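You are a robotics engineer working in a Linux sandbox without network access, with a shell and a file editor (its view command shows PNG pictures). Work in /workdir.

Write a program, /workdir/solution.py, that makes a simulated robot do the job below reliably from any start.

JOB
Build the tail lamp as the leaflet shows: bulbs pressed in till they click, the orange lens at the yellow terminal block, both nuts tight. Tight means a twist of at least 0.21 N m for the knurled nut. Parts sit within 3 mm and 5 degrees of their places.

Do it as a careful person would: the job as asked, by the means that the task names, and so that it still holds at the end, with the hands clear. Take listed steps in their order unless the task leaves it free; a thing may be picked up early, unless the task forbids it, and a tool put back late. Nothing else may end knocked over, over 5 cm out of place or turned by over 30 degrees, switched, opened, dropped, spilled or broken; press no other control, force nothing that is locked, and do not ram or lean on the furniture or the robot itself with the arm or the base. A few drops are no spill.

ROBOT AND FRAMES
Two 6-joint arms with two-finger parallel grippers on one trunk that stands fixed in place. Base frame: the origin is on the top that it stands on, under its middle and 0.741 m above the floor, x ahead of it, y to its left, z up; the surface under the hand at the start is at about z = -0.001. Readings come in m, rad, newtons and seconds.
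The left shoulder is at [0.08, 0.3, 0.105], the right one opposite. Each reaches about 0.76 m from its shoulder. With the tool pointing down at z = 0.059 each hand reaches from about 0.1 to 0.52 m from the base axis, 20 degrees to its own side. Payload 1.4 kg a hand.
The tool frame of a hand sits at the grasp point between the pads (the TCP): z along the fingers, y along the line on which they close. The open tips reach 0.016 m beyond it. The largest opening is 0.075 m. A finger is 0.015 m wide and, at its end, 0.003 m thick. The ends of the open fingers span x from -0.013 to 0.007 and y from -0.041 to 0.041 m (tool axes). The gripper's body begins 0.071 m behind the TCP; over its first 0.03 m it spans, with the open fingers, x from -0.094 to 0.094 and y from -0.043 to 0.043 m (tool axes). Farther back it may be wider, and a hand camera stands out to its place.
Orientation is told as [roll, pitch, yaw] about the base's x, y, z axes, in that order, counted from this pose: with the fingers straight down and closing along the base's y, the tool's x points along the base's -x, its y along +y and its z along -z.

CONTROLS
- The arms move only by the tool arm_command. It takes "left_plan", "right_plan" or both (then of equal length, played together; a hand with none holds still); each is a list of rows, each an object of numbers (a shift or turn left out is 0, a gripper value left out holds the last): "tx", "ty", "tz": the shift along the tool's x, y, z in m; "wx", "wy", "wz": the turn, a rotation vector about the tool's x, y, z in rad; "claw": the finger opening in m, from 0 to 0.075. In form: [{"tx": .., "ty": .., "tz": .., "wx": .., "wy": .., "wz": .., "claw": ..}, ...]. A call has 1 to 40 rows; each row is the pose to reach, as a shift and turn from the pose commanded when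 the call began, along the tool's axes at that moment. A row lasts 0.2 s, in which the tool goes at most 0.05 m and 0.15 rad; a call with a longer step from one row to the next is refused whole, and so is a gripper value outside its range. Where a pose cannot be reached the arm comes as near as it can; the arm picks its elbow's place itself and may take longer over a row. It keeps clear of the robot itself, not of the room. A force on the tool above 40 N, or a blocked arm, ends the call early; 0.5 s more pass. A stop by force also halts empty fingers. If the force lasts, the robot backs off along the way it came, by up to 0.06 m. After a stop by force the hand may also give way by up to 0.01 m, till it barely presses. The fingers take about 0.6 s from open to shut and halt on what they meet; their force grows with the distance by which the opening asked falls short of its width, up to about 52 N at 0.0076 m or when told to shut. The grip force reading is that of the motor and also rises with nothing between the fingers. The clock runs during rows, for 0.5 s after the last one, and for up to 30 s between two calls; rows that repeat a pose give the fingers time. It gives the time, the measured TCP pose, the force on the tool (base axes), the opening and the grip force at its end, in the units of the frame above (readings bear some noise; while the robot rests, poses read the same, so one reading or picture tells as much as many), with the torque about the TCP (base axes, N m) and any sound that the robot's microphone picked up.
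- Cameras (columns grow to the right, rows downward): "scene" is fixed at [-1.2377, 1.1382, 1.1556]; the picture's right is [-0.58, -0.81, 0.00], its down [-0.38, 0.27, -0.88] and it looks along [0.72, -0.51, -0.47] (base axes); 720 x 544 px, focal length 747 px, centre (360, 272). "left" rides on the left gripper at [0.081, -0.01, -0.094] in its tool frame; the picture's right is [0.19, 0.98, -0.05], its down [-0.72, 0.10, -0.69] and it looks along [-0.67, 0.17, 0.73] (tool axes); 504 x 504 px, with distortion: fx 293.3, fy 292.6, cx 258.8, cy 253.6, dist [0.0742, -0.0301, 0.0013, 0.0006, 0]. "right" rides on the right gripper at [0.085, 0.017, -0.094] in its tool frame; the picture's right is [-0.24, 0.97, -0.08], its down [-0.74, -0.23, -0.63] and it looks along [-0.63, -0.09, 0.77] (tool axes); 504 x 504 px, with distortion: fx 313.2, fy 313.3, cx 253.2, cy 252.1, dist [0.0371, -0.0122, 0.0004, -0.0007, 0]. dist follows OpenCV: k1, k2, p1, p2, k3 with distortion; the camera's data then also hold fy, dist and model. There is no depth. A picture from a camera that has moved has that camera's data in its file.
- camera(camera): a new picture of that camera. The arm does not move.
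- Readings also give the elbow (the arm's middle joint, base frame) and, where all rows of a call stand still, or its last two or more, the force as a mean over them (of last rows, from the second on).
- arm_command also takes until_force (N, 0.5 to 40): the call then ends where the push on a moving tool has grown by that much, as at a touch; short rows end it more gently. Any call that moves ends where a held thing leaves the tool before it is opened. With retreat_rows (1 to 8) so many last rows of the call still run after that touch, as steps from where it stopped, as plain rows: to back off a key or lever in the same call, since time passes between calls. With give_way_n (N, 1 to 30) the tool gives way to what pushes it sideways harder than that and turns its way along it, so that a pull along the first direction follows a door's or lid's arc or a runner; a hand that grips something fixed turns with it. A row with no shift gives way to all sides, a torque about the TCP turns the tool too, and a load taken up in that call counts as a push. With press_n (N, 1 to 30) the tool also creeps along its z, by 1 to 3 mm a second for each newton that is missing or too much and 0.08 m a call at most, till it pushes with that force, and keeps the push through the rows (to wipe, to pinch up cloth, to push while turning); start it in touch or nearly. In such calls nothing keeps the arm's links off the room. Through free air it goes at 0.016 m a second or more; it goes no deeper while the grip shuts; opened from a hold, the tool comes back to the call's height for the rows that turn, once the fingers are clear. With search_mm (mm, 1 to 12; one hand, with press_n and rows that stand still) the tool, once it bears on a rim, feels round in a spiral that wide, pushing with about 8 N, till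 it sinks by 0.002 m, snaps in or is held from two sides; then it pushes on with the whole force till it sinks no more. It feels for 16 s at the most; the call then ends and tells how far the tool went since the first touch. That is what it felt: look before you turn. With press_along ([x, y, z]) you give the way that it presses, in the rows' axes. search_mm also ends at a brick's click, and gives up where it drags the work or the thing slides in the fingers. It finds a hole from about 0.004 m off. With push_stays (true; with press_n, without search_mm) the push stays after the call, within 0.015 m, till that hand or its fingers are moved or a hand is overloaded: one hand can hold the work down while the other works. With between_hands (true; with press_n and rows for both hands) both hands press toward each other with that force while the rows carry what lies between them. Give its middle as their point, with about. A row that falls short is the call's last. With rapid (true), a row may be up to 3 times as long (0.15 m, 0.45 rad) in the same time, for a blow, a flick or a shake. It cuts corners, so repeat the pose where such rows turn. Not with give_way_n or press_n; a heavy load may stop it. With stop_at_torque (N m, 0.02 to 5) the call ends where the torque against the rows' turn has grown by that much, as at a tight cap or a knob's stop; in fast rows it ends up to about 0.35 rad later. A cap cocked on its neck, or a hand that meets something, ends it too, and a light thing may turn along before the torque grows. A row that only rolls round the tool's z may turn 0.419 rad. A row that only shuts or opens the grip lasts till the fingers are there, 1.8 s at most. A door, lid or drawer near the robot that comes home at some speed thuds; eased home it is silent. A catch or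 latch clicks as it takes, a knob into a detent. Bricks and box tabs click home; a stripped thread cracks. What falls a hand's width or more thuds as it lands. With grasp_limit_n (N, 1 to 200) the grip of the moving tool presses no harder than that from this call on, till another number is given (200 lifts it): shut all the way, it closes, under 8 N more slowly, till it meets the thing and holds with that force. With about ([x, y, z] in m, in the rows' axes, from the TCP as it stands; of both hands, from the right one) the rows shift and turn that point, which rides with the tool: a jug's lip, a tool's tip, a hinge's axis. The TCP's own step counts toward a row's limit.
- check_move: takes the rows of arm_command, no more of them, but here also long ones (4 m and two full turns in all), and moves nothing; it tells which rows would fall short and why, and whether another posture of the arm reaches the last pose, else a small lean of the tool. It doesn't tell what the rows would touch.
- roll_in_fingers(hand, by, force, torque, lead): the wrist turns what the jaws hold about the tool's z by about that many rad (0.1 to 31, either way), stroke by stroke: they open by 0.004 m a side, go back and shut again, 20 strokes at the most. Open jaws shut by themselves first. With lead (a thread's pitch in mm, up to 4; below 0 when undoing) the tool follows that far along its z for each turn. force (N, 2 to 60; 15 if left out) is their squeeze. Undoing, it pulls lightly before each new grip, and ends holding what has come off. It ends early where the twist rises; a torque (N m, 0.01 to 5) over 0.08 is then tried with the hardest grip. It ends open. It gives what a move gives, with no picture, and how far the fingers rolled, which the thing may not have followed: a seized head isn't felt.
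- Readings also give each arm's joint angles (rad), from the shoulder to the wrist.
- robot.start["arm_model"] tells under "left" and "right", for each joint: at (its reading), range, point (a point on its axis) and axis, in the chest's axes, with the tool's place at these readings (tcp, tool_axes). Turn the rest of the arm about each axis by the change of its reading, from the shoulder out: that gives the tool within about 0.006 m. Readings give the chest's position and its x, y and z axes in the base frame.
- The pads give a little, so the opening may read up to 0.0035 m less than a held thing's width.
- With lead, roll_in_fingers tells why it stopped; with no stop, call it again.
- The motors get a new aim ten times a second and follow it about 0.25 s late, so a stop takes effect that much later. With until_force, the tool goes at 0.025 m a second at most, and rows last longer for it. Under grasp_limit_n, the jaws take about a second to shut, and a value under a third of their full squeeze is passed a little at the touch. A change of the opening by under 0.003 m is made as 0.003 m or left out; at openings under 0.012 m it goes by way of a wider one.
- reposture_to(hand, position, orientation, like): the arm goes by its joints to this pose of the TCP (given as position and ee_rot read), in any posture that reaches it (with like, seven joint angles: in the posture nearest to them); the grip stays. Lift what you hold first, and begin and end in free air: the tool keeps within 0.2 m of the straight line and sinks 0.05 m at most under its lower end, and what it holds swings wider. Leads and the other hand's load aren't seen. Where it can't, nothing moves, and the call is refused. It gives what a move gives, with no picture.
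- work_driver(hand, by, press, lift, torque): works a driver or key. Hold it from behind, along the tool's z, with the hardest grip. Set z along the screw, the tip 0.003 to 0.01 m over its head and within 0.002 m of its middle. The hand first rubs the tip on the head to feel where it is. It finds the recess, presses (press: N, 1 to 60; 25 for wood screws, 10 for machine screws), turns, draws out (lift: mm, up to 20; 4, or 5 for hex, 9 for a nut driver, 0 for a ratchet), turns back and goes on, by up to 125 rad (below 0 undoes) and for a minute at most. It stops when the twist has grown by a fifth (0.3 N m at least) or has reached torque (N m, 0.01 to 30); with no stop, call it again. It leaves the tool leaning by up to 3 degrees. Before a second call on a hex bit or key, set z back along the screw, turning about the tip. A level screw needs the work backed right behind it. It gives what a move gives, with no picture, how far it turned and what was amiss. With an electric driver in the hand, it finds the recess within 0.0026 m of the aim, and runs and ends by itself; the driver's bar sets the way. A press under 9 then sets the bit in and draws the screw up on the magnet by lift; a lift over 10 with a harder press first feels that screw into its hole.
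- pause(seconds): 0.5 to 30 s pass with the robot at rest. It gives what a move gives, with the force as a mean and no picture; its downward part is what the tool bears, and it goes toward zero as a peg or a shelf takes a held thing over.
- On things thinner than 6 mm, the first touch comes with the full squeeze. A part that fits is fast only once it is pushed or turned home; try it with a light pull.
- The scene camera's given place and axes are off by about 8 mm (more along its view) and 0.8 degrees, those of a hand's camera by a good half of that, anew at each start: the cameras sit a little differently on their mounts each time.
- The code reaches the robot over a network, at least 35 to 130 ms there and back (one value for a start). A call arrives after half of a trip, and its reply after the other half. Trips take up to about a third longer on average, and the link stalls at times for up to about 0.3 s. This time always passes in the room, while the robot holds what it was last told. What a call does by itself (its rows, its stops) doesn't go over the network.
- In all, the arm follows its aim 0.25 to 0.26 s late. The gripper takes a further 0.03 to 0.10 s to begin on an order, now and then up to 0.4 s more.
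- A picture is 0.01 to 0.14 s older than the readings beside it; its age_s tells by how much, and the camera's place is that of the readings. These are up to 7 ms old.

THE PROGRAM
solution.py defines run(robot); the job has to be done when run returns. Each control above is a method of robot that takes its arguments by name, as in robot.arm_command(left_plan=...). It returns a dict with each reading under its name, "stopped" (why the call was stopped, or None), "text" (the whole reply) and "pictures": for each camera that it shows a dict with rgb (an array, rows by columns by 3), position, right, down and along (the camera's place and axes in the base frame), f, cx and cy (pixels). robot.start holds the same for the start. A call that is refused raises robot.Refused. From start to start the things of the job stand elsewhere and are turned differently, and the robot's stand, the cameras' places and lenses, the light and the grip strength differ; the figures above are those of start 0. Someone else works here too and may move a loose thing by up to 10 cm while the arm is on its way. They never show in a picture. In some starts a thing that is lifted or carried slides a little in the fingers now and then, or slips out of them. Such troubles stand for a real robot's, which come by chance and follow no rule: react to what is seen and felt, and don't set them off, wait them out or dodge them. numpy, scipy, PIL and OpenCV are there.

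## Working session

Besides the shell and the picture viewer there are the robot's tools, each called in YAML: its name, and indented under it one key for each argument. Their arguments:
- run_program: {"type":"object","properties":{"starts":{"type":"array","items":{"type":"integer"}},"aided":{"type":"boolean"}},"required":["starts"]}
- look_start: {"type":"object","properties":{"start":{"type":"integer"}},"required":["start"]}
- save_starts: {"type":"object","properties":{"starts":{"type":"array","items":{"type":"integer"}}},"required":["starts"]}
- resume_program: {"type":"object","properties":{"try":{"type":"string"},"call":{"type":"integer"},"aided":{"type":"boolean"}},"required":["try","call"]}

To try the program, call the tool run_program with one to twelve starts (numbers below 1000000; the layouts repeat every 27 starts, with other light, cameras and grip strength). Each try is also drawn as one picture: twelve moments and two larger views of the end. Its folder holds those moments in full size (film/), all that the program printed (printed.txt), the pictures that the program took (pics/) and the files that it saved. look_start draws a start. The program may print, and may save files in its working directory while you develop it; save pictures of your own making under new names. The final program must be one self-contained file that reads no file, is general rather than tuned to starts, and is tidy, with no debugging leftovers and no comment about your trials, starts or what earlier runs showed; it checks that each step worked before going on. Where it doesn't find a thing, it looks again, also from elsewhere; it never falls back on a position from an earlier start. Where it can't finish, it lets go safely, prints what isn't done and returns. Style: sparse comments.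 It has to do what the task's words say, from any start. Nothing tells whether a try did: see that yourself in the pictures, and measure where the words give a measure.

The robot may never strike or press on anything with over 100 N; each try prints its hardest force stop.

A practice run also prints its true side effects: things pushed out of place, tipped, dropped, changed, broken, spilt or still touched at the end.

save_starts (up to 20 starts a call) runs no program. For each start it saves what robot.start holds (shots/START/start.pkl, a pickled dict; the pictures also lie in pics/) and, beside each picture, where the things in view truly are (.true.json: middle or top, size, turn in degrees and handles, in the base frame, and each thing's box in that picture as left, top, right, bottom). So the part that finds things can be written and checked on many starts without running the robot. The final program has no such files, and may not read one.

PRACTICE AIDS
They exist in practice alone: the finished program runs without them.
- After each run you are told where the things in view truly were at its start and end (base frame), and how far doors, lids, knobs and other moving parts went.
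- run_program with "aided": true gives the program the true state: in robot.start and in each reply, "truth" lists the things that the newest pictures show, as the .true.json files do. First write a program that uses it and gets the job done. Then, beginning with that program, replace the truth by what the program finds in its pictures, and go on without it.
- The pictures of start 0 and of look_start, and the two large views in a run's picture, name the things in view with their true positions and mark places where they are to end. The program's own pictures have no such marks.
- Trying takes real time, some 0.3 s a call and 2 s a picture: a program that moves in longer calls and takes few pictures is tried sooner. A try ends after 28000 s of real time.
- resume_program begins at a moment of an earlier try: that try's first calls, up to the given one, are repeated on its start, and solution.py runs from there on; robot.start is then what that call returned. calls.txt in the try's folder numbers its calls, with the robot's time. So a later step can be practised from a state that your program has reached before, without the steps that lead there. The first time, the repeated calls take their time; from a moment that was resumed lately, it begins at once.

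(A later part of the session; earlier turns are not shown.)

run_program:
  starts: [162,164,165,166,167,168,169,170,171,172,173,174]

```text
start 162: the program did not end by itself; ended at 113 s after 88 calls; force stops 0; side effects: none; picture: runs/038_start162/film.png
truly, at the start (base frame, m): lamp housing middle [0.231, 0.126, 0.036], turned -94.0 degrees; reflector plate middle [0.201, -0.305, 0.018], turned -94.0 degrees; cork gasket middle [0.28, -0.315, 0.019], turned 88.0 degrees; lamp bezel middle [0.356, -0.3, 0.017], turned 86.0 degrees; orange lens middle [0.421, 0.2, 0.022], turned 96.0 degrees; red lens middle [0.33, 0.12, 0.022], turned -94.0 degrees; white lens middle [0.358, 0.045, 0.022], turned 167.0 degrees; push-in bulb middle [0.32, 0.307, 0.026], turned -68.0 degrees; push-in bulb middle [0.424, 0.324, 0.018], turned 144.0 degrees; knurled nut middle [0.298, 0.392, 0.016], turned 63.0 degrees; knurled nut middle [0.426, 0.388, 0.016], turned 52.0 degrees; lamp board middle [0.311, 0.193, 0.008], turned -94.0 degrees; plate board middle [0.274, -0.311, 0.008], turned -94.0 degrees; tail lamp leaflet middle [0.594, 0.015, 0.132], turned -94.0 degrees
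truly, at the end (base frame, m): lamp housing middle [0.231, 0.126, 0.036], turned -94.0 degrees; reflector plate middle [0.201, -0.305, 0.018], turned -94.0 degrees; cork gasket middle [0.28, -0.315, 0.019], turned 88.0 degrees; lamp bezel middle [0.356, -0.3, 0.017], turned 86.0 degrees; orange lens middle [0.421, 0.2, 0.022], turned 96.0 degrees; red lens middle [0.33, 0.12, 0.022], turned -94.0 degrees; white lens middle [0.358, 0.045, 0.022], turned 167.0 degrees; push-in bulb middle [0.263, 0.311, 0.026], turned -37.0 degrees; push-in bulb middle [0.32, 0.307, 0.026], turned -68.0 degrees; push-in bulb middle [0.424, 0.324, 0.018], turned 144.0 degrees; knurled nut middle [0.298, 0.392, 0.016], turned 63.0 degrees; knurled nut middle [0.426, 0.388, 0.016], turned 52.0 degrees; plate board middle [0.274, -0.311, 0.008], turned -94.0 degrees; lamp board middle [0.311, 0.193, 0.008], turned -94.0 degrees; tail lamp leaflet middle [0.594, 0.015, 0.132], turned -94.0 degrees

start 164: the program did not end by itself; ended at 473 s after 299 calls; force stops 0; side effects: tl lens orange is still touched; picture: runs/038_start164/film.png
truly, at the start (base frame, m): lamp housing middle [0.223, 0.158, 0.028], turned -86.0 degrees; reflector plate middle [0.253, -0.277, 0.013], turned -86.0 degrees; cork gasket middle [0.328, -0.272, 0.014], turned 94.0 degrees; lamp bezel middle [0.401, -0.274, 0.012], turned 93.0 degrees; orange lens middle [0.319, 0.085, 0.015], turned 100.0 degrees; red lens middle [0.354, 0.175, 0.015], turned -44.0 degrees; white lens middle [0.398, 0.249, 0.015], turned -2.0 degrees; push-in bulb middle [0.229, 0.337, 0.019], turned -52.0 degrees; push-in bulb middle [0.284, 0.276, 0.011], turned 174.0 degrees; push-in bulb middle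 [0.418, 0.317, 0.008], turned -41.0 degrees; knurled nut middle [0.224, 0.426, 0.009], turned -59.0 degrees; knurled nut middle [0.291, 0.377, 0.009], turned 175.0 degrees; plate board middle [0.323, -0.272, 0.002], turned -86.0 degrees; lamp board middle [0.29, 0.232, 0.002], turned -86.0 degrees; tail lamp leaflet middle [0.593, 0.031, 0.126], turned -86.0 degrees
truly, at the end (base frame, m): lamp housing middle [0.223, 0.158, 0.028], turned -86.0 degrees; reflector plate middle [0.231, 0.158, 0.027], turned -86.0 degrees; cork gasket middle [0.231, 0.159, 0.032], turned 94.0 degrees; lamp bezel middle [0.401, -0.274, 0.012], turned 93.0 degrees; orange lens middle [0.227, 0.212, 0.081], turned 103.0 degrees; red lens middle [0.354, 0.175, 0.015], turned -44.0 degrees; white lens middle [0.398, 0.249, 0.015], turned -2.0 degrees; push-in bulb middle [0.227, 0.214, 0.031], turned -92.0 degrees; push-in bulb middle [0.234, 0.104, 0.031], turned -161.0 degrees; push-in bulb middle [0.231, 0.159, 0.031], turned -131.0 degrees; knurled nut middle [0.224, 0.426, 0.009], turned -59.0 degrees; knurled nut middle [0.291, 0.377, 0.009], turned 175.0 degrees; lamp board middle [0.29, 0.232, 0.002], turned -86.0 degrees; tail lamp leaflet middle [0.593, 0.031, 0.126], turned -86.0 degrees; plate board middle [0.323, -0.272, 0.002], turned -86.0 degrees

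start 165: the program ran to its end; ended at 2115 s after 1239 calls; force stops 0; side effects: none; picture: runs/038_start165/film.png
truly, at the start (base frame, m): lamp housing middle [0.206, 0.182, 0.028], turned -90.0 degrees; reflector plate middle [0.201, -0.254, 0.014], turned -90.0 degrees; cork gasket middle [0.285, -0.254, 0.015], turned 90.0 degrees; lamp bezel middle [0.365, -0.254, 0.013], turned 90.0 degrees; orange lens middle [0.323, 0.121, 0.015], turned 26.0 degrees; red lens middle [0.402, 0.272, 0.015], turned -96.0 degrees; white lens middle [0.33, 0.197, 0.015], turned -55.0 degrees; push-in bulb middle [0.309, 0.36, 0.011], turned 83.0 degrees; push-in bulb middle [0.393, 0.322, 0.011], turned 6.0 degrees; knurled nut middle [0.401, 0.381, 0.009], turned -54.0 degrees; lamp board middle [0.278, 0.251, 0.002], turned -90.0 degrees; plate board middle [0.278, -0.254, 0.003], turned -90.0 degrees; tail lamp leaflet middle [0.567, 0.04, 0.126], turned -88.0 degrees
truly, at the end (base frame, m): lamp housing middle [0.206, 0.182, 0.028], turned -90.0 degrees; cork gasket middle [0.213, 0.181, 0.032], turned 90.0 degrees; lamp bezel middle [0.214, 0.182, 0.038], turned 90.0 degrees; orange lens middle [0.214, 0.236, 0.043], turned 70.0 degrees; white lens middle [0.213, 0.126, 0.043], turned -57.0 degrees; knurled nut middle [0.213, 0.072, 0.05], turned 104.0 degrees; plate board middle [0.278, -0.254, 0.003], turned -90.0 degrees; lamp board middle [0.278, 0.251, 0.002], turned -90.0 degrees; tail lamp leaflet middle [0.567, 0.04, 0.126], turned -88.0 degrees

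start 166: the program ran to its end; ended at 1441 s after 799 calls; force stops 0; side effects: none; picture: runs/038_start166/film.png
truly, at the start (base frame, m): lamp housing middle [0.269, 0.203, 0.028], turned -91.0 degrees; reflector plate middle [0.255, -0.236, 0.016], turned -91.0 degrees; cork gasket middle [0.329, -0.241, 0.017], turned -94.0 degrees; lamp bezel middle [0.408, -0.24, 0.015], turned 89.0 degrees; orange lens middle [0.397, 0.137, 0.015], turned 168.0 degrees; red lens middle [0.452, 0.295, 0.015], turned 17.0 degrees; white lens middle [0.367, 0.255, 0.015], turned -85.0 degrees; push-in bulb middle [0.271, 0.386, 0.019], turned 14.0 degrees; push-in bulb middle [0.353, 0.332, 0.012], turned -37.0 degrees; push-in bulb middle [0.43, 0.359, 0.012], turned -69.0 degrees; knurled nut middle [0.33, 0.428, 0.01], turned -97.0 degrees; knurled nut middle [0.439, 0.477, 0.002], turned -66.0 degrees; lamp board middle [0.338, 0.267, 0.003], turned -91.0 degrees; plate board middle [0.327, -0.238, 0.004], turned -91.0 degrees; tail lamp leaflet middle [0.626, 0.029, 0.128], turned -91.0 degrees
truly, at the end (base frame, m): lamp housing middle [0.269, 0.203, 0.028], turned -91.0 degrees; reflector plate middle [0.277, 0.204, 0.027], turned -91.0 degrees; cork gasket middle [0.329, -0.241, 0.017], turned -94.0 degrees; lamp bezel middle [0.408, -0.24, 0.015], turned 89.0 degrees; orange lens middle [0.397, 0.137, 0.015], turned 168.0 degrees; red lens middle [0.452, 0.295, 0.015], turned 17.0 degrees; white lens middle [0.354, 0.193, 0.015], turned -86.0 degrees; push-in bulb middle [0.278, 0.255, 0.031], turned 23.0 degrees; push-in bulb middle [0.276, 0.203, 0.031], turned -16.0 degrees; knurled nut middle [0.331, 0.428, 0.01], turned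 -97.0 degrees; knurled nut middle [0.439, 0.477, 0.002], turned -66.0 degrees; plate board middle [0.327, -0.238, 0.004], turned -91.0 degrees; lamp board middle [0.338, 0.267, 0.003], turned -91.0 degrees; tail lamp leaflet middle [0.626, 0.029, 0.128], turned -91.0 degrees

start 167: the program ran to its end; ended at 1336 s after 781 calls; force stops 0; side effects: none; picture: runs/038_start167/film.png
truly, at the start (base frame, m): lamp housing middle [0.282, 0.136, 0.035], turned -95.0 degrees; reflector plate middle [0.244, -0.298, 0.019], turned -95.0 degrees; cork gasket middle [0.318, -0.302, 0.02], turned 87.0 degrees; lamp bezel middle [0.392, -0.312, 0.018], turned 85.0 degrees; orange lens middle [0.388, 0.03, 0.022], turned 129.0 degrees; red lens middle [0.477, 0.256, 0.022], turned -10.0 degrees; push-in bulb middle [0.317, 0.313, 0.026], turned 53.0 degrees; push-in bulb middle [0.35, 0.325, 0.018], turned -150.0 degrees; push-in bulb middle [0.548, 0.349, 0.01], turned -128.0 degrees; knurled nut middle [0.322, 0.423, 0.009], turned 39.0 degrees; knurled nut middle [0.436, 0.388, 0.016], turned -129.0 degrees; plate board middle [0.313, -0.304, 0.008], turned -95.0 degrees; lamp board middle [0.361, 0.199, 0.008], turned -95.0 degrees; tail lamp leaflet middle [0.631, -0.063, 0.133], turned -96.0 degrees
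truly, at the end (base frame, m): lamp housing middle [0.282, 0.136, 0.035], turned -95.0 degrees; reflector plate middle [0.29, 0.135, 0.034], turned -95.0 degrees; cork gasket middle [0.318, -0.302, 0.02], turned 87.0 degrees; lamp bezel middle [0.392, -0.312, 0.018], turned 85.0 degrees; orange lens middle [0.388, 0.03, 0.022], turned 129.0 degrees; red lens middle [0.477, 0.256, 0.022], turned -10.0 degrees; knurled nut middle [0.436, 0.388, 0.016], turned -129.0 degrees; plate board middle [0.313, -0.304, 0.008], turned -95.0 degrees; lamp board middle [0.361, 0.199, 0.008], turned -95.0 degrees; tail lamp leaflet middle [0.631, -0.063, 0.133], turned -96.0 degrees

start 168: the program ran to its end; ended at 1743 s after 968 calls; force stops 0; side effects: none; picture: runs/038_start168/film.png
truly, at the start (base frame, m): lamp housing middle [0.245, 0.174, 0.032], turned -92.0 degrees; reflector plate middle [0.227, -0.259, 0.014], turned -92.0 degrees; cork gasket middle [0.311, -0.267, 0.015], turned 89.0 degrees; lamp bezel middle [0.394, -0.265, 0.013], turned 88.0 degrees; orange lens middle [0.358, 0.157, 0.018], turned -13.0 degrees; red lens middle [0.393, 0.276, 0.018], turned 5.0 degrees; white lens middle [0.344, 0.074, 0.018], turned 37.0 degrees; push-in bulb middle [0.242, 0.362, 0.022], turned 80.0 degrees; push-in bulb middle [0.309, 0.322, 0.014], turned -91.0 degrees; push-in bulb middle [0.423, 0.357, 0.013], turned 1.0 degrees; knurled nut middle [0.265, 0.409, 0.012], turned 22.0 degrees; knurled nut middle [0.451, 0.404, 0.012], turned 1.0 degrees; lamp board middle [0.323, 0.243, 0.004], turned -92.0 degrees; plate board middle [0.305, -0.262, 0.004], turned -92.0 degrees; tail lamp leaflet middle [0.605, 0.016, 0.128], turned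 -93.0 degrees
truly, at the end (base frame, m): lamp housing middle [0.246, 0.174, 0.032], turned -92.0 degrees; reflector plate middle [0.255, 0.174, 0.03], turned -92.0 degrees; cork gasket middle [0.254, 0.173, 0.035], turned 88.0 degrees; lamp bezel middle [0.254, 0.173, 0.042], turned 88.0 degrees; orange lens middle [0.256, 0.23, 0.047], turned -9.0 degrees; red lens middle [0.254, 0.172, 0.047], turned -65.0 degrees; white lens middle [0.252, 0.115, 0.047], turned 24.0 degrees; knurled nut middle [0.259, 0.288, 0.055], turned 124.0 degrees; knurled nut middle [0.25, 0.058, 0.055], turned -138.0 degrees; plate board middle [0.305, -0.262, 0.004], turned -92.0 degrees; lamp board middle [0.324, 0.243, 0.004], turned -92.0 degrees; tail lamp leaflet middle [0.605, 0.016, 0.128], turned -93.0 degrees

start 169: the program ran to its end; ended at 1405 s after 838 calls; force stops 0; side effects: none; picture: runs/038_start169/film.png
truly, at the start (base frame, m): lamp housing middle [0.25, 0.168, 0.026], turned -91.0 degrees; reflector plate middle [0.234, -0.27, 0.012], turned -91.0 degrees; cork gasket middle [0.316, -0.272, 0.013], turned 89.0 degrees; lamp bezel middle [0.399, -0.273, 0.011], turned -90.0 degrees; orange lens middle [0.335, 0.045, 0.013], turned 32.0 degrees; red lens middle [0.456, 0.286, 0.01], turned -131.0 degrees; white lens middle [0.343, 0.171, 0.013], turned 56.0 degrees; push-in bulb middle [0.322, 0.337, 0.017], turned 26.0 degrees; push-in bulb middle [0.36, 0.302, 0.01], turned -25.0 degrees; knurled nut middle [0.403, 0.439, 0.001], turned 44.0 degrees; lamp board middle [0.32, 0.233, 0.001], turned -91.0 degrees; plate board middle [0.311, -0.272, 0.001], turned -91.0 degrees; tail lamp leaflet middle [0.611, 0.089,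 0.125], turned -91.0 degrees; cab roof middle [0.209, -0.12, -0.237], turned -91.0 degrees
truly, at the end (base frame, m): lamp housing middle [0.25, 0.168, 0.026], turned -91.0 degrees; reflector plate middle [0.259, 0.168, 0.025], turned -91.0 degrees; cork gasket middle [0.316, -0.272, 0.013], turned 89.0 degrees; lamp bezel middle [0.399, -0.273, 0.011], turned -90.0 degrees; orange lens middle [0.335, 0.045, 0.013], turned 32.0 degrees; red lens middle [0.456, 0.286, 0.01], turned -131.0 degrees; white lens middle [0.343, 0.171, 0.013], turned 56.0 degrees; push-in bulb middle [0.258, 0.168, 0.029], turned -14.0 degrees; push-in bulb middle [0.259, 0.221, 0.029], turned 10.0 degrees; push-in bulb middle [0.257, 0.116, 0.029], turned -165.0 degrees; plate board middle [0.311, -0.272, 0.001], turned -91.0 degrees; lamp board middle [0.32, 0.233, 0.001], turned -91.0 degrees; cab roof middle [0.209, -0.12, -0.237], turned -91.0 degrees; tail lamp leaflet middle [0.611, 0.089, 0.125], turned -91.0 degrees

start 170: the program ran to its end; ended at 1624 s after 925 calls; force stops 0; side effects: none; picture: runs/038_start170/film.png
truly, at the start (base frame, m): lamp housing middle [0.217, 0.119, 0.03], turned -90.0 degrees; reflector plate middle [0.207, -0.318, 0.015], turned -90.0 degrees; cork gasket middle [0.291, -0.323, 0.016], turned -92.0 degrees; lamp bezel middle [0.372, -0.319, 0.014], turned 90.0 degrees; orange lens middle [0.315, 0.122, 0.017], turned -4.0 degrees; red lens middle [0.427, 0.229, 0.014], turned 137.0 degrees; push-in bulb middle [0.225, 0.316, 0.021], turned 131.0 degrees; push-in bulb middle [0.289, 0.292, 0.021], turned 21.0 degrees; push-in bulb middle [0.338, 0.323, 0.013], turned 79.0 degrees; knurled nut middle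 [0.278, 0.347, 0.011], turned 155.0 degrees; knurled nut middle [0.428, 0.349, 0.004], turned 142.0 degrees; plate board middle [0.284, -0.319, 0.004], turned -90.0 degrees; lamp board middle [0.288, 0.186, 0.004], turned -90.0 degrees; tail lamp leaflet middle [0.576, -0.036, 0.129], turned -90.0 degrees
truly, at the end (base frame, m): lamp housing middle [0.218, 0.12, 0.03], turned -91.0 degrees; reflector plate middle [0.225, 0.12, 0.029], turned 89.0 degrees; cork gasket middle [0.227, 0.119, 0.033], turned 89.0 degrees; lamp bezel middle [0.226, 0.12, 0.04], turned -91.0 degrees; orange lens middle [0.227, 0.173, 0.044], turned -5.0 degrees; red lens middle [0.227, 0.119, 0.044], turned 100.0 degrees; white lens middle [0.227, 0.066, 0.044], turned -44.0 degrees; knurled nut middle [0.227, 0.227, 0.052], turned -73.0 degrees; knurled nut middle [0.225, 0.012, 0.052], turned -125.0 degrees; plate board middle [0.284, -0.319, 0.004], turned -90.0 degrees; lamp board middle [0.288, 0.186, 0.004], turned -90.0 degrees; tail lamp leaflet middle [0.576, -0.036, 0.129], turned -90.0 degrees

start 171: the program ran to its end; ended at 533 s after 303 calls; force stops 0; side effects: none; picture: runs/038_start171/film.png
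truly, at the start (base frame, m): lamp housing middle [0.25, 0.132, 0.032], turned -89.0 degrees; reflector plate middle [0.25, -0.307, 0.02], turned -89.0 degrees; cork gasket middle [0.335, -0.304, 0.02], turned 92.0 degrees; lamp bezel middle [0.411, -0.304, 0.019], turned 91.0 degrees; white lens middle [0.348, 0.189, 0.019], turned -157.0 degrees; push-in bulb middle [0.264, 0.302, 0.023], turned 133.0 degrees; push-in bulb middle [0.335, 0.283, 0.016], turned -169.0 degrees; push-in bulb middle [0.451, 0.253, 0.011], turned -61.0 degrees; knurled nut middle [0.291, 0.357, 0.014], turned 73.0 degrees; knurled nut middle [0.42, 0.358, 0.014], turned -144.0 degrees; plate board middle [0.326, -0.306, 0.008], turned -89.0 degrees; lamp board middle [0.317, 0.199, 0.007], turned -89.0 degrees; tail lamp leaflet middle [0.611, -0.016, 0.131], turned -89.0 degrees
truly, at the end (base frame, m): lamp housing middle [0.25, 0.132, 0.032], turned -89.0 degrees; reflector plate middle [0.258, 0.133, 0.031], turned 91.0 degrees; cork gasket middle [0.335, -0.304, 0.02], turned 92.0 degrees; lamp bezel middle [0.411, -0.304, 0.019], turned 91.0 degrees; push-in bulb middle [0.451, 0.254, 0.01], turned -60.0 degrees; knurled nut middle [0.291, 0.357, 0.014], turned 73.0 degrees; knurled nut middle [0.42, 0.358, 0.014], turned -144.0 degrees; plate board middle [0.326, -0.306, 0.008], turned -89.0 degrees; lamp board middle [0.317, 0.199, 0.007], turned -89.0 degrees; tail lamp leaflet middle [0.611, -0.016, 0.131], turned -89.0 degrees

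start 172: the program ran to its end; ended at 1469 s after 842 calls; force stops 0; side effects: none; picture: runs/038_start172/film.png
truly, at the start (base frame, m): lamp housing middle [0.236, 0.144, 0.026], turned -93.0 degrees; reflector plate middle [0.209, -0.296, 0.014], turned -93.0 degrees; cork gasket middle [0.284, -0.3, 0.015], turned 87.0 degrees; lamp bezel middle [0.371, -0.299, 0.013], turned 91.0 degrees; orange lens middle [0.367, 0.056, 0.014], turned 74.0 degrees; red lens middle [0.444, 0.265, 0.011], turned 5.0 degrees; white lens middle [0.361, 0.165, 0.014], turned 157.0 degrees; push-in bulb middle [0.326, 0.275, 0.01], turned 80.0 degrees; push-in bulb middle [0.451, 0.351, 0.003], turned 3.0 degrees; knurled nut middle [0.325, 0.377, 0.008], turned 63.0 degrees; knurled nut middle [0.388, 0.381, 0.008], turned -50.0 degrees; plate board middle [0.28, -0.299, 0.003], turned -93.0 degrees; lamp board middle [0.307, 0.205, 0.001], turned -93.0 degrees; tail lamp leaflet middle [0.584, -0.054, 0.126], turned -94.0 degrees
truly, at the end (base frame, m): lamp housing middle [0.236, 0.144, 0.026], turned -93.0 degrees; reflector plate middle [0.243, 0.144, 0.025], turned -93.0 degrees; cork gasket middle [0.244, 0.143, 0.03], turned 87.0 degrees; lamp bezel middle [0.244, 0.142, 0.036], turned -94.0 degrees; orange lens middle [0.248, 0.194, 0.04], turned 90.0 degrees; red lens middle [0.244, 0.142, 0.04], turned -66.0 degrees; white lens middle [0.241, 0.091, 0.04], turned 100.0 degrees; knurled nut middle [0.25, 0.247, 0.047], turned 174.0 degrees; knurled nut middle [0.238, 0.04, 0.047], turned 55.0 degrees; plate board middle [0.28, -0.299, 0.003], turned -93.0 degrees; lamp board middle [0.307, 0.205, 0.001], turned -93.0 degrees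; tail lamp leaflet middle [0.584, -0.054, 0.126], turned -94.0 degrees

start 173: the program ran to its end; ended at 1516 s after 771 calls; force stops 0; side effects: none; picture: runs/038_start173/film.png
truly, at the start (base frame, m): lamp housing middle [0.245, 0.147, 0.037], turned -91.0 degrees; reflector plate middle [0.24, -0.283, 0.019], turned -91.0 degrees; cork gasket middle [0.319, -0.286, 0.02], turned 89.0 degrees; lamp bezel middle [0.4, -0.286, 0.018], turned 89.0 degrees; orange lens middle [0.45, 0.263, 0.022], turned -64.0 degrees; red lens middle [0.375, 0.069, 0.022], turned -72.0 degrees; white lens middle [0.385, 0.136, 0.022], turned -15.0 degrees; push-in bulb middle [0.281, 0.377, 0.018], turned -20.0 degrees; push-in bulb middle [0.307, 0.315, 0.018], turned -29.0 degrees; push-in bulb middle [0.414, 0.343, 0.018], turned 106.0 degrees; knurled nut middle [0.33, 0.394, 0.016], turned -97.0 degrees; plate board middle [0.315, -0.285, 0.008], turned -91.0 degrees; lamp board middle [0.324, 0.22, 0.008], turned -91.0 degrees; tail lamp leaflet middle [0.61, -0.019, 0.131], turned -90.0 degrees
truly, at the end (base frame, m): lamp housing middle [0.246, 0.146, 0.037], turned -91.0 degrees; reflector plate middle [0.255, 0.145, 0.035], turned -91.0 degrees; cork gasket middle [0.255, 0.145, 0.04], turned 89.0 degrees; lamp bezel middle [0.255, 0.145, 0.048], turned 89.0 degrees; orange lens middle [0.257, 0.205, 0.052], turned -102.0 degrees; red lens middle [0.255, 0.145, 0.052], turned -83.0 degrees; white lens middle [0.253, 0.086, 0.052], turned -52.0 degrees; knurled nut middle [0.252, 0.026, 0.06], turned 89.0 degrees; plate board middle [0.315, -0.285, 0.008], turned -91.0 degrees; lamp board middle [0.325, 0.22, 0.008], turned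 -91.0 degrees; tail lamp leaflet middle [0.61, -0.019, 0.131], turned -90.0 degrees

start 174: the program ran to its end; ended at 1086 s after 591 calls; force stops 0; side effects: none; picture: runs/038_start174/film.png
truly, at the start (base frame, m): lamp housing middle [0.251, 0.252, 0.029], turned -86.0 degrees; reflector plate middle [0.276, -0.179, 0.012], turned -86.0 degrees; cork gasket middle [0.36, -0.172, 0.013], turned 95.0 degrees; lamp bezel middle [0.442, -0.169, 0.01], turned 94.0 degrees; orange lens middle [0.392, 0.339, 0.015], turned -142.0 degrees; red lens middle [0.366, 0.238, 0.015], turned 126.0 degrees; white lens middle [0.382, 0.159, 0.015], turned 158.0 degrees; push-in bulb middle [0.327, 0.404, 0.011], turned 24.0 degrees; push-in bulb middle [0.437, 0.44, 0.011], turned 122.0 degrees; knurled nut middle [0.342, 0.497, 0.009], turned -96.0 degrees; lamp board middle [0.323, 0.33, 0.001], turned -86.0 degrees; plate board middle [0.354, -0.174, 0.001], turned -86.0 degrees; tail lamp leaflet middle [0.619, 0.156, 0.124], turned -84.0 degrees
truly, at the end (base frame, m): lamp housing middle [0.251, 0.251, 0.029], turned -86.0 degrees; reflector plate middle [0.26, 0.253, 0.027], turned -86.0 degrees; cork gasket middle [0.36, -0.172, 0.013], turned 95.0 degrees; lamp bezel middle [0.442, -0.169, 0.01], turned 94.0 degrees; orange lens middle [0.392, 0.339, 0.015], turned -142.0 degrees; red lens middle [0.366, 0.238, 0.015], turned 126.0 degrees; white lens middle [0.382, 0.159, 0.015], turned 158.0 degrees; knurled nut middle [0.267, 0.512, 0.009], turned 117.0 degrees; knurled nut middle [0.342, 0.497, 0.009], turned -96.0 degrees; plate board middle [0.354, -0.174, 0.001], turned -86.0 degrees; lamp board middle [0.323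, 0.33, 0.001], turned -86.0 degrees
```

```bash
cd /workdir; ./sm 038
```

```text
== 038_start162 steps 0 obs 0 73 SEARCH bezel [array([ 344.2
== 038_start164 steps 5 obs 11 299 observe orange lens [-54.4
== 038_start165 steps 11 obs 69 cpu 177
98 Setback: the left arm has no clear way.
127 Setback: the left arm has no clear way.
154 Setback: the left arm has no clear way.
270 Setback: the bulb has slipped.
295 Setback: the bulb has to be laid down and gripped anew.
340 Setback: the bulb has slipped.
459 Setback: a pose is out of reach.
701 Setback: the white lens does not go in.
766 Setback: the left arm has no clear way.
1239 The tail lamp is built.
== 038_start166 steps 4 obs 15 cpu 219
200 Setback: the bulb has slipped.
229 Setback: the bulb has slipped.
313 Setback: the bulb has slipped.
352 Setback: the bulb has slipped.
412 Setback: the bulb does not sit in its place.
471 Setback: the bulb cannot be gripped as it lies.
551 Setback: the bulb was not found.
633 Setback: the bulb was not found.
715 Setback: the bulb was not found.
797 Setback: the bulb was not found.
797 Stopped: too many attempts failed.
799 Not done: bulb, gasket, orange lens, red lens, white lens, bezel, nut, nut
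== 038_start167 steps 4 obs 7 cpu 184
212 Setback: the bulb is no longer where it was seen.
235 Setback: the bulb has to be laid down and gripped anew.
298 Setback: the bulb does not sit in its place.
398 Setback: the bulb was not found.
492 Setback: the bulb was not found.
586 Setback: the bulb was not found.
683 Setback: the bulb was not found.
779 Setback: the bulb was not found.
779 Stopped: too many attempts failed.
781 Not done: bulb, gasket, orange lens, red lens, white lens, bezel, nut, nut
== 038_start168 steps 11 obs 45 cpu 131
246 Setback: the bulb does not go in.
269 Setback: the bulb could not be reached as it lies.
288 Setback: the bulb could not be reached as it lies.
308 Setback: the bulb could not be reached as it lies.
328 Setback: the bulb could not be reached as it lies.
486 Setback: the orange lens is no longer where it was seen.
968 The tail lamp is built.
== 038_start169 steps 4 obs 5 cpu 238
106 Setback: the left arm has no clear way.
264 Setback: the bulb does not sit in its place.
361 Setback: the bulb was not found.
455 Setback: the bulb was not found.
503 Setback: the bulb cannot be gripped as it lies.
585 Setback: the bulb was not found.
667 Setback: the bulb was not found.
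754 Setback: the bulb was not found.
836 Setback: the bulb was not found.
836 Stopped: too many attempts failed.
838 Not done: bulb, gasket, orange lens, red lens, white lens, bezel, nut, nut
== 038_start170 steps 11 obs 44 cpu 131
248 Setback: the bulb has slipped.
925 The tail lamp is built.
== 038_start171 steps 3 obs 6 cpu 82
206 Setback: the bulb does not sit in its place.
214 Setback: the bulb is no longer where it was seen.
228 Setback: the bulb is no longer where it was seen.
242 Setback: the bulb is no longer where it was seen.
256 Setback: the bulb is no longer where it was seen.
270 Setback: the bulb is no longer where it was seen.
284 Setback: the bulb is no longer where it was seen.
298 Setback: the bulb is no longer where it was seen.
298 Stopped: too many attempts failed.
303 Not done: bulb, bulb, gasket, orange lens, red lens, white lens, bezel, nut, nut
== 038_start172 steps 11 obs 33 cpu 114
637 Setback: the right arm has no clear way.
842 The tail lamp is built.
== 038_start173 steps 11 obs 26 cpu 133
212 Setback: the bulb cannot be gripped as it lies.
220 Setback: the bulb cannot be gripped as it lies.
228 Setback: the bulb cannot be gripped as it lies.
236 Setback: the bulb cannot be gripped as it lies.
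244 Setback: the bulb cannot be gripped as it lies.
260 Setback: a pose is out of reach.
297 Setback: the bulb has slipped.
771 The tail lamp is built.
== 038_start174 steps 4 obs 7 cpu 157
213 Setback: the bulb has slipped.
250 Setback: the bulb has slipped.
274 Setback: the bulb is no longer where it was seen.
311 Setback: the bulb has to be laid down and gripped anew.
373 Setback: the bulb does not sit in its place.
402 Setback: the bulb cannot be gripped as it lies.
494 Setback: the bulb was not found.
589 Setback: the bulb was not found.
589 Stopped: too many attempts failed.
591 Not done: bulb, gasket, orange lens, red lens, white lens, bezel, nut, nut
```

```bash
cd /workdir
cat runs/038_start162/printed.txt | tail -3; dmesg 2>/dev/null | grep -i "killed" | tail -3 | cut -c1-250; free -m; grep -h "VERIFY bulb" runs/038_*/log.txt | sed 's/  */ /g' | cut -c1-90; grep -h LIFT runs/038_*/log.txt | cut -c1-90
```

```text
               total        used        free      shared  buff/cache   available
Mem:            3984         348        3466          13         404        3635
Swap:              0           0           0
154 VERIFY bulb 0.87 [-56.03 -0.18 14.16] ax [-0.02 0.1 ] yaw 55.13
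189 VERIFY bulb 0.78 [ 0.66 1.11 13.82] ax [-1.69 -1.98] yaw -58.99
242 VERIFY bulb 0.86 [54.79 -1.45 15.01] ax [1.89 1.5 ] yaw 41.65
246 VERIFY bulb 0.87 [-56.4 0.32 14.74] ax [ 1.21 -1.48] yaw 90.28
409 VERIFY bulb 0.79 [-0.11 -0.4 14.38] ax [0.01 0.04] yaw 68.28
517 VERIFY bulb 0.67 [56.68 -0.61 12.71] ax [-0.05 2.42] yaw 43.84
152 VERIFY bulb 0.69 [-55.79 0. 14.53] ax [0.02 0.02] yaw 77.12
282 VERIFY bulb 0.64 [-1.5 -1.23 15.06] ax [0.56 2.25] yaw 30.80
412 VERIFY bulb 0.73 [53.61 -2.16 17.74] ax [1.59 0.75] yaw 43.23
157 VERIFY bulb 0.72 [-56.02 -0.43 14.4 ] ax [0.06 1.43] yaw 80.98
207 VERIFY bulb 0.82 [-0.36 -0.41 14.65] ax [-0.02 0.06] yaw 63.02
298 VERIFY bulb 0.84 [55.28 -2.38 15.84] ax [-0.59 1.42] yaw 49.18
158 VERIFY bulb 0.84 [-56.42 -0.76 13.74] ax [0.96 1.53] yaw 71.65
413 VERIFY bulb 0.87 [ 0.35 -1.72 15.2 ] ax [-1.16 1.84] yaw 62.47
449 VERIFY bulb 0.82 [56.84 0.66 13.79] ax [-1.65 -1.69] yaw 57.76
181 VERIFY bulb 0.68 [-56.15 -0.37 14.59] ax [0.33 0.76] yaw 74.84
221 VERIFY bulb 0.87 [-0.04 0.01 14.12] ax [-0. 0.06] yaw 60.38
264 VERIFY bulb 0.76 [54.29 -2. 16.38] ax [0.95 1.11] yaw 43.62
164 VERIFY bulb 0.78 [-56.03 0.5 14.32] ax [ 0.71 -0.89] yaw 73.97
205 VERIFY bulb 0.85 [-0.39 -0.24 13.96] ax [0.9 0.52] yaw 46.07
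307 VERIFY bulb 0.85 [55.38 -0.94 15.28] ax [1.51 1.97] yaw 52.06
159 VERIFY bulb 0.71 [-55.69 0.15 14.34] ax [-0.03 0.06] yaw 65.51
206 VERIFY bulb 0.83 [-0.77 -0.23 15.8 ] ax [ 0.39 -1.74] yaw 45.88
155 VERIFY bulb 0.89 [-55.74 -0.13 14.41] ax [0.06 0.18] yaw 72.42
212 VERIFY bulb 0.87 [-0.28 0.08 14.42] ax [ 0.37 -0.2 ] yaw 41.52
265 VERIFY bulb 0.87 [55.61 -0.35 14.91] ax [0.02 0.06] yaw 34.58
171 VERIFY bulb 0.84 [-57.12 -0.57 15.34] ax [ 1.6 -0.71] yaw 62.00
210 VERIFY bulb 0.87 [ 0.21 -1.61 14.82] ax [-1.11 2.08] yaw 60.67
345 VERIFY bulb 0.67 [55.97 -0. 13.35] ax [0.05 0. ] yaw 44.08
146 VERIFY bulb 0.72 [-54.82 0.18 14.63] ax [ 0.36 -1.83] yaw 96.48
192 VERIFY bulb 0.83 [ 0.06 -0.88 15.02] ax [0.03 0.09] yaw 73.84
373 VERIFY bulb 0.84 [55.34 -1. 16.1 ] ax [ 0.35 -0.97] yaw 57.16
105 LIFT reflector 20.0 [0.0, -0.4, -2.6] [0.0, -0.04, -0.03]
255 LIFT gasket 20.2 [-0.2, 0.1, -2.2] [-0.01, 0.01, 0.0]
96 LIFT reflector 18.8 [0.2, -0.9, -3.8] [0.0, 0.01, 0.0]
125 LIFT reflector 19.9 [0.5, 0.1, -3.4] [-0.02, -0.04, -0.01]
152 LIFT reflector 18.7 [0.0, 1.5, -4.3] [0.0, -0.09, -0.03]
181 LIFT reflector 19.8 [0.2, 0.4, -2.8] [-0.03, -0.02, -0.02]
529 LIFT gasket 19.3 [-0.3, -0.5, -2.0] [-0.01, -0.02, -0.01]
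764 LIFT bezel 17.9 [-0.8, 0.1, -3.8] [-0.04, -0.04, -0.04]
791 LIFT bezel 17.7 [0.4, -1.8, -4.7] [-0.03, -0.03, 0.02]
104 LIFT reflector 19.3 [-0.3, 0.3, -2.1] [-0.04, -0.06, -0.01]
102 LIFT reflector 20.3 [-0.3, 0.6, -4.0] [-0.09, -0.05, -0.02]
99 LIFT reflector 19.4 [-0.7, 1.1, -5.1] [-0.08, -0.06, 0.01]
463 LIFT gasket 18.4 [0.1, -0.5, -0.8] [-0.02, -0.04, -0.01]
615 LIFT bezel 16.7 [0.5, 0.4, -3.0] [-0.02, -0.04, -0.04]
104 LIFT reflector 19.7 [0.1, 0.0, -3.5] [-0.09, -0.07, -0.02]
132 LIFT reflector 20.4 [0.7, 0.6, -3.1] [-0.03, -0.03, 0.0]
118 LIFT reflector 19.6 [0.3, -1.7, -3.3] [0.01, 0.0, 0.02]
321 LIFT gasket 19.1 [-0.1, -0.9, -1.8] [0.02, 0.01, 0.0]
482 LIFT bezel 18.1 [1.5, -0.3, -3.8] [0.02, 0.0, 0.02]
102 LIFT reflector 19.5 [0.2, -0.3, -3.3] [0.04, 0.0, 0.02]
105 LIFT reflector 20.1 [0.3, 0.5, -2.5] [0.0, -0.04, -0.05]
277 LIFT gasket 19.0 [0.1, -0.2, -1.3] [-0.01, -0.04, -0.01]
440 LIFT bezel 17.3 [0.5, 0.3, -3.6] [0.03, -0.01, -0.03]
99 LIFT reflector 20.0 [0.3, 0.9, -3.5] [-0.03, -0.04, 0.01]
359 LIFT gasket 19.5 [-0.5, 0.1, -2.2] [-0.04, -0.07, 0.01]
495 LIFT bezel 16.0 [-0.3, -0.6, -3.4] [-0.01, -0.05, -0.01]
100 LIFT reflector 19.6 [2.1, -0.1, -3.1] [-0.08, -0.06, -0.02]
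```

```bash
cd /workdir && ./lg 038 166 200 175 | sed -n '14,62p'; ls runs/038_start166 | grep "^o0[12]" | tr '\n' ' '
```

```text
110 observe reflector [-1.04 -0.2 80.65] ax [ 0.1 -0.15] yaw -179.97 sup [ 0.85 206. 0.93 174. 0.69 9. 0.95 143. ] trim [-1.07 -1.16 -0.46 -3.78 1.21 -0.95] grip [-32.96 -0.37
114 observe reflector [ 0.21 -0.65 40.25] ax [-0.01 -0.19] yaw -179.96 sup [ 0.8 198. 0.94 162. 0.56 17. 0.67 42. ] trim [-1.34 -1.17 -0.53 -4.52 1.49 -1.52] grip [-33.03 -0.3
 track verify reflector 0.83 credit 0.74 [-0.04 0.01 0.06 -0.44 -5.26 0.22]
120 VERIFY reflector 0.83 [-0.48 -0.18 25.16] ax [-0.05 -0.32] yaw -179.93
120 STEP bulb -56.0 cpu 43
122 GRASP left bulb [273.72 388.7 27.22] [-0.01 -0.01 1. ] cost 0.6 tilt -5.0 gap 37
 track grasp bulb 0.82 credit 0.82 [-1.46 -0.16 2.01 -3.68 2.22 24.56]
142 observe bulb [-56.08 1.3 50.02] ax [ 0.4 -0.37] yaw 77.29 sup [ 0.85 36. 0.77 18. 0.64 41. 0.71 81. ] trim [ 1.06 0.78 -0.52 2.37 0.07 3.08] grip [ 1.09 0.09 35.11] [-0.75
147 arm_command {'heard': 'snap'}
 track verify bulb 0.69 credit 0.69 [-0.09 -0.2 0.49 0.36 0.37 0. ]
152 VERIFY bulb 0.69 [-55.79 0. 14.53] ax [0.02 0.02] yaw 77.12
152 STEP bulb 0.0 cpu 45
155 GRASP left bulb [426.2 364.99 13.46] [-0.96 0.2 0.21] cost 6.2 tilt 33.0 gap 32
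 track grasp bulb 0.65 credit 0.60 [-3.34 0.06 0.46 1.57 6.19 3.23]
 track check_hold bulb 0.64 credit 0.54 [ 1.5 2.85 -1.17 92.43 -12.8 53.74]
173 observe bulb [ 4.4 -9.74 49.03] ax [-11.88 23.55] yaw -36.98 sup [ 0.55 29. 0.42 15. 0.35 76. 0.44 69. ] trim [ 0.57 0.18 -0.43 -1.52 -3.32 3.51] grip [-18.97 -2.07 28.01]
 track check_hold bulb 0.51 credit 0.51 [ -0.96 -1.14 -3.38 -9.77 128.83 85.18]
 track check_hold bulb 0.59 credit 0.59 [ -1.08 -1.61 -1.88 -0.67 135.34 109.32]
176 observe bulb [-0.34 -2.52 42.48] ax [6.15 0.78] yaw -33.69 sup [ 0.66 25. 0.32 14. 0.61 41. 0.47 69. ] trim [ 0.07 0.06 -0.98 0.59 -2.02 2.16] grip [-20.41 -3.05 27.27] [ 
 track check_hold bulb 0.62 credit 0.59 [ 0.13 -0.07 0.24 30.4 -36.48 -5.27]
182 observe bulb [-5.15 2.51 40.84] ax [13.05 -5.58] yaw -34.87 sup [ 0.7 21. 0.73 11. 0.78 41. 0.26 69. ] trim [-0.26 -0.98 -0.91 -0.61 -1.42 -1.07] grip [-15.54 -5.39 30.01]
185 observe bulb [-3.15 0.1 37.2 ] ax [2.99 1.17] yaw -29.74 sup [ 0.71 20. 0.61 14. 0.58 20. 0.38 69. ] trim [-0.9 -1.75 -0.57 -3.68 -0.34 -3.03] grip [-14.98 -6.74 30.1 ] [ 
191 observe bulb [ 4.22 -2.39 39.91] ax [-12.19 3.66] yaw -29.57 sup [ 0.67 24. 0.62 17. 0.68 24. 0.35 69. ] trim [-0.32 -0.52 -0.88 -0.13 -1.66 -0.12] grip [-18.36 -4.29 26.3
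 track check_hold bulb 0.55 credit 0.53 [ 0.74 0.8 -0.03 -48.1 -122.63 77.78]
194 observe bulb [-1.65 1.38 37.59] ax [ 2.41 -2.58] yaw -24.96 sup [ 0.53 22. 0.71 13. 0.85 37. 0.24 69. ] trim [-0.01 -0.29 -0.86 -0.55 -1.67 1.5 ] grip [-17.18 -4.12 27.66]
 track check_hold bulb 0.48 credit 0.46 [ 0.58 -0.31 -1.15 -97.78 -54.72 70.89]
 track check_hold bulb 0.43 credit 0.40 [ 0.11 -0.14 -0.56 -35.1 -83.73 1.35]
200 PRINT Setback: the bulb has slipped.
211 STEP bulb 0.0 cpu 55
211 GRASP left bulb [351.4 328.97 12.56] [-0.55 -0.81 0.18] cost 6.9 tilt 41.0 gap 37
 track grasp bulb 0.69 credit 0.69 [ 0.1 -0.92 0.62 -3.8 2.74 1.55]
 track check_hold bulb 0.52 credit 0.41 [ 0.56 0.53 0.48 -1.52 3.47 -0.2 ]
 track check_hold bulb 0.52 credit 0.41 [ 0.45 0.46 1.46 -3.77 18.62 0.82]
229 PRINT Setback: the bulb has slipped.
241 STEP bulb 0.0 cpu 61
247 SEARCH bulb [array([260.88, 429.95, 27.92])] [0.69 0.44 0.41] cpu 63
247 GRASP left bulb [260.88 429.95 27.92] [ 0.03 -0.05 1. ] cost 0.5 tilt -5.0 gap 37
 track grasp bulb 0.71 credit 0.71 [-0.69 -0.82 0.52 -3.38 1.19 1.72]
257 settle left 1.5 -> 1.8 in 5 [-1.24 0. -1.78]
272 observe bulb [ 0.7 2.52 49.18] ax [ 0.35 -1.81] yaw 31.44 sup [ 0.71 34. 0.69 22. 0.8 43. 0.76 41. ] trim [ 0.13 0.17 -0.13 -0.09 0.88 0.4 ] grip [ 0.9 -1.4 37.83] [ 2.18 
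277 arm_command {'heard': 'snap'}
 track verify bulb 0.64 credit 0.64 [ 0.1 1.16 0.99 10.04 39.24 -12.02]
282 VERIFY bulb 0.64 [-1.5 -1.23 15.06] ax [0.56 2.25] yaw 30.80
282 STEP bulb 56.0 cpu 86
291 SEARCH bulb [array([396.53, 421.23, 9.91])] [0.59 0.34 0.32] cpu 89
291 GRASP left bulb [396.53 421.23 9.91] [-0.96 -0.15 0.22] cost 6.0 tilt 37.0 gap 37
 track grasp bulb 0.57 credit 0.57 [ 1.02 1.02 0.84 34.32 -9.42 -1.66]
 track check_hold bulb 0.61 credit 0.56 [ 0.5 -1.78 -1.5 -36.28 -80.93 89.62]
307 observe bulb [44.04 -1.54 49.12] ax [24.99 2.4 ] yaw -55.50 sup [ 0.43 23. 0.55 7. 0.79 30. 0.8 58. ] trim [ 0.69 1.11 -0.45 2.12 -0.93 3.17] grip [-11.51 -8.54 32.59] [ 2
o0110_obs_reflector.jpg o0114_obs_reflector.jpg o0120_verify_reflector.jpg o0127_grasp_bulb.jpg o0142_obs_bulb.jpg o0152_verify_bulb.jpg o0161_grasp_bulb.jpg o0173_check_hold_bulb.jpg o0173_obs_bulb.jpg o0176_check_hold_bulb.jpg o0176_obs_bulb.jpg o0182_check_hold_bulb.jpg o0182_obs_bulb.jpg o0185_obs_bulb.jpg o0191_obs_bulb.jpg o0194_check_hold_bulb.jpg o0194_obs_bulb.jpg o0200_check_hold_bulb.jpg o0215_grasp_bulb.jpg o0229_check_hold_bulb.jpg o0247_hunt_bulb.jpg o0250_grasp_bulb.jpg o0272_obs_bulb.jpg o0282_verify_bulb.jpg o0291_hunt_bulb.jpg o0294_grasp_bulb.jpg 
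```

```bash
cd /workdir && python3 - <<'EOF'
import cv2, numpy as np
d='runs/038_start166/'
def c(f,box=None,s=1):
    im=cv2.imread(d+f); 
    if box: im=im[box[1]:box[3],box[0]:box[2]]
    return cv2.resize(im,(500,500))
a=[c('o0161_grasp_bulb.jpg',(250,150,750,650)),c('o0173_obs_bulb.jpg',(150,150,650,650)),c('o0173_obs_bulb.jpg',(1000,200,1400,600))]
b=[c('o0200_check_hold_bulb.jpg',(300,250,700,650)),c('o0215_grasp_bulb.jpg',(250,150,750,650)),c('o0229_check_hold_bulb.jpg',(300,250,700,650))]
cv2.imwrite('v/a.jpg',np.vstack([np.hstack(a),np.hstack(b)]))
EOF
```

```text
(no output)
```

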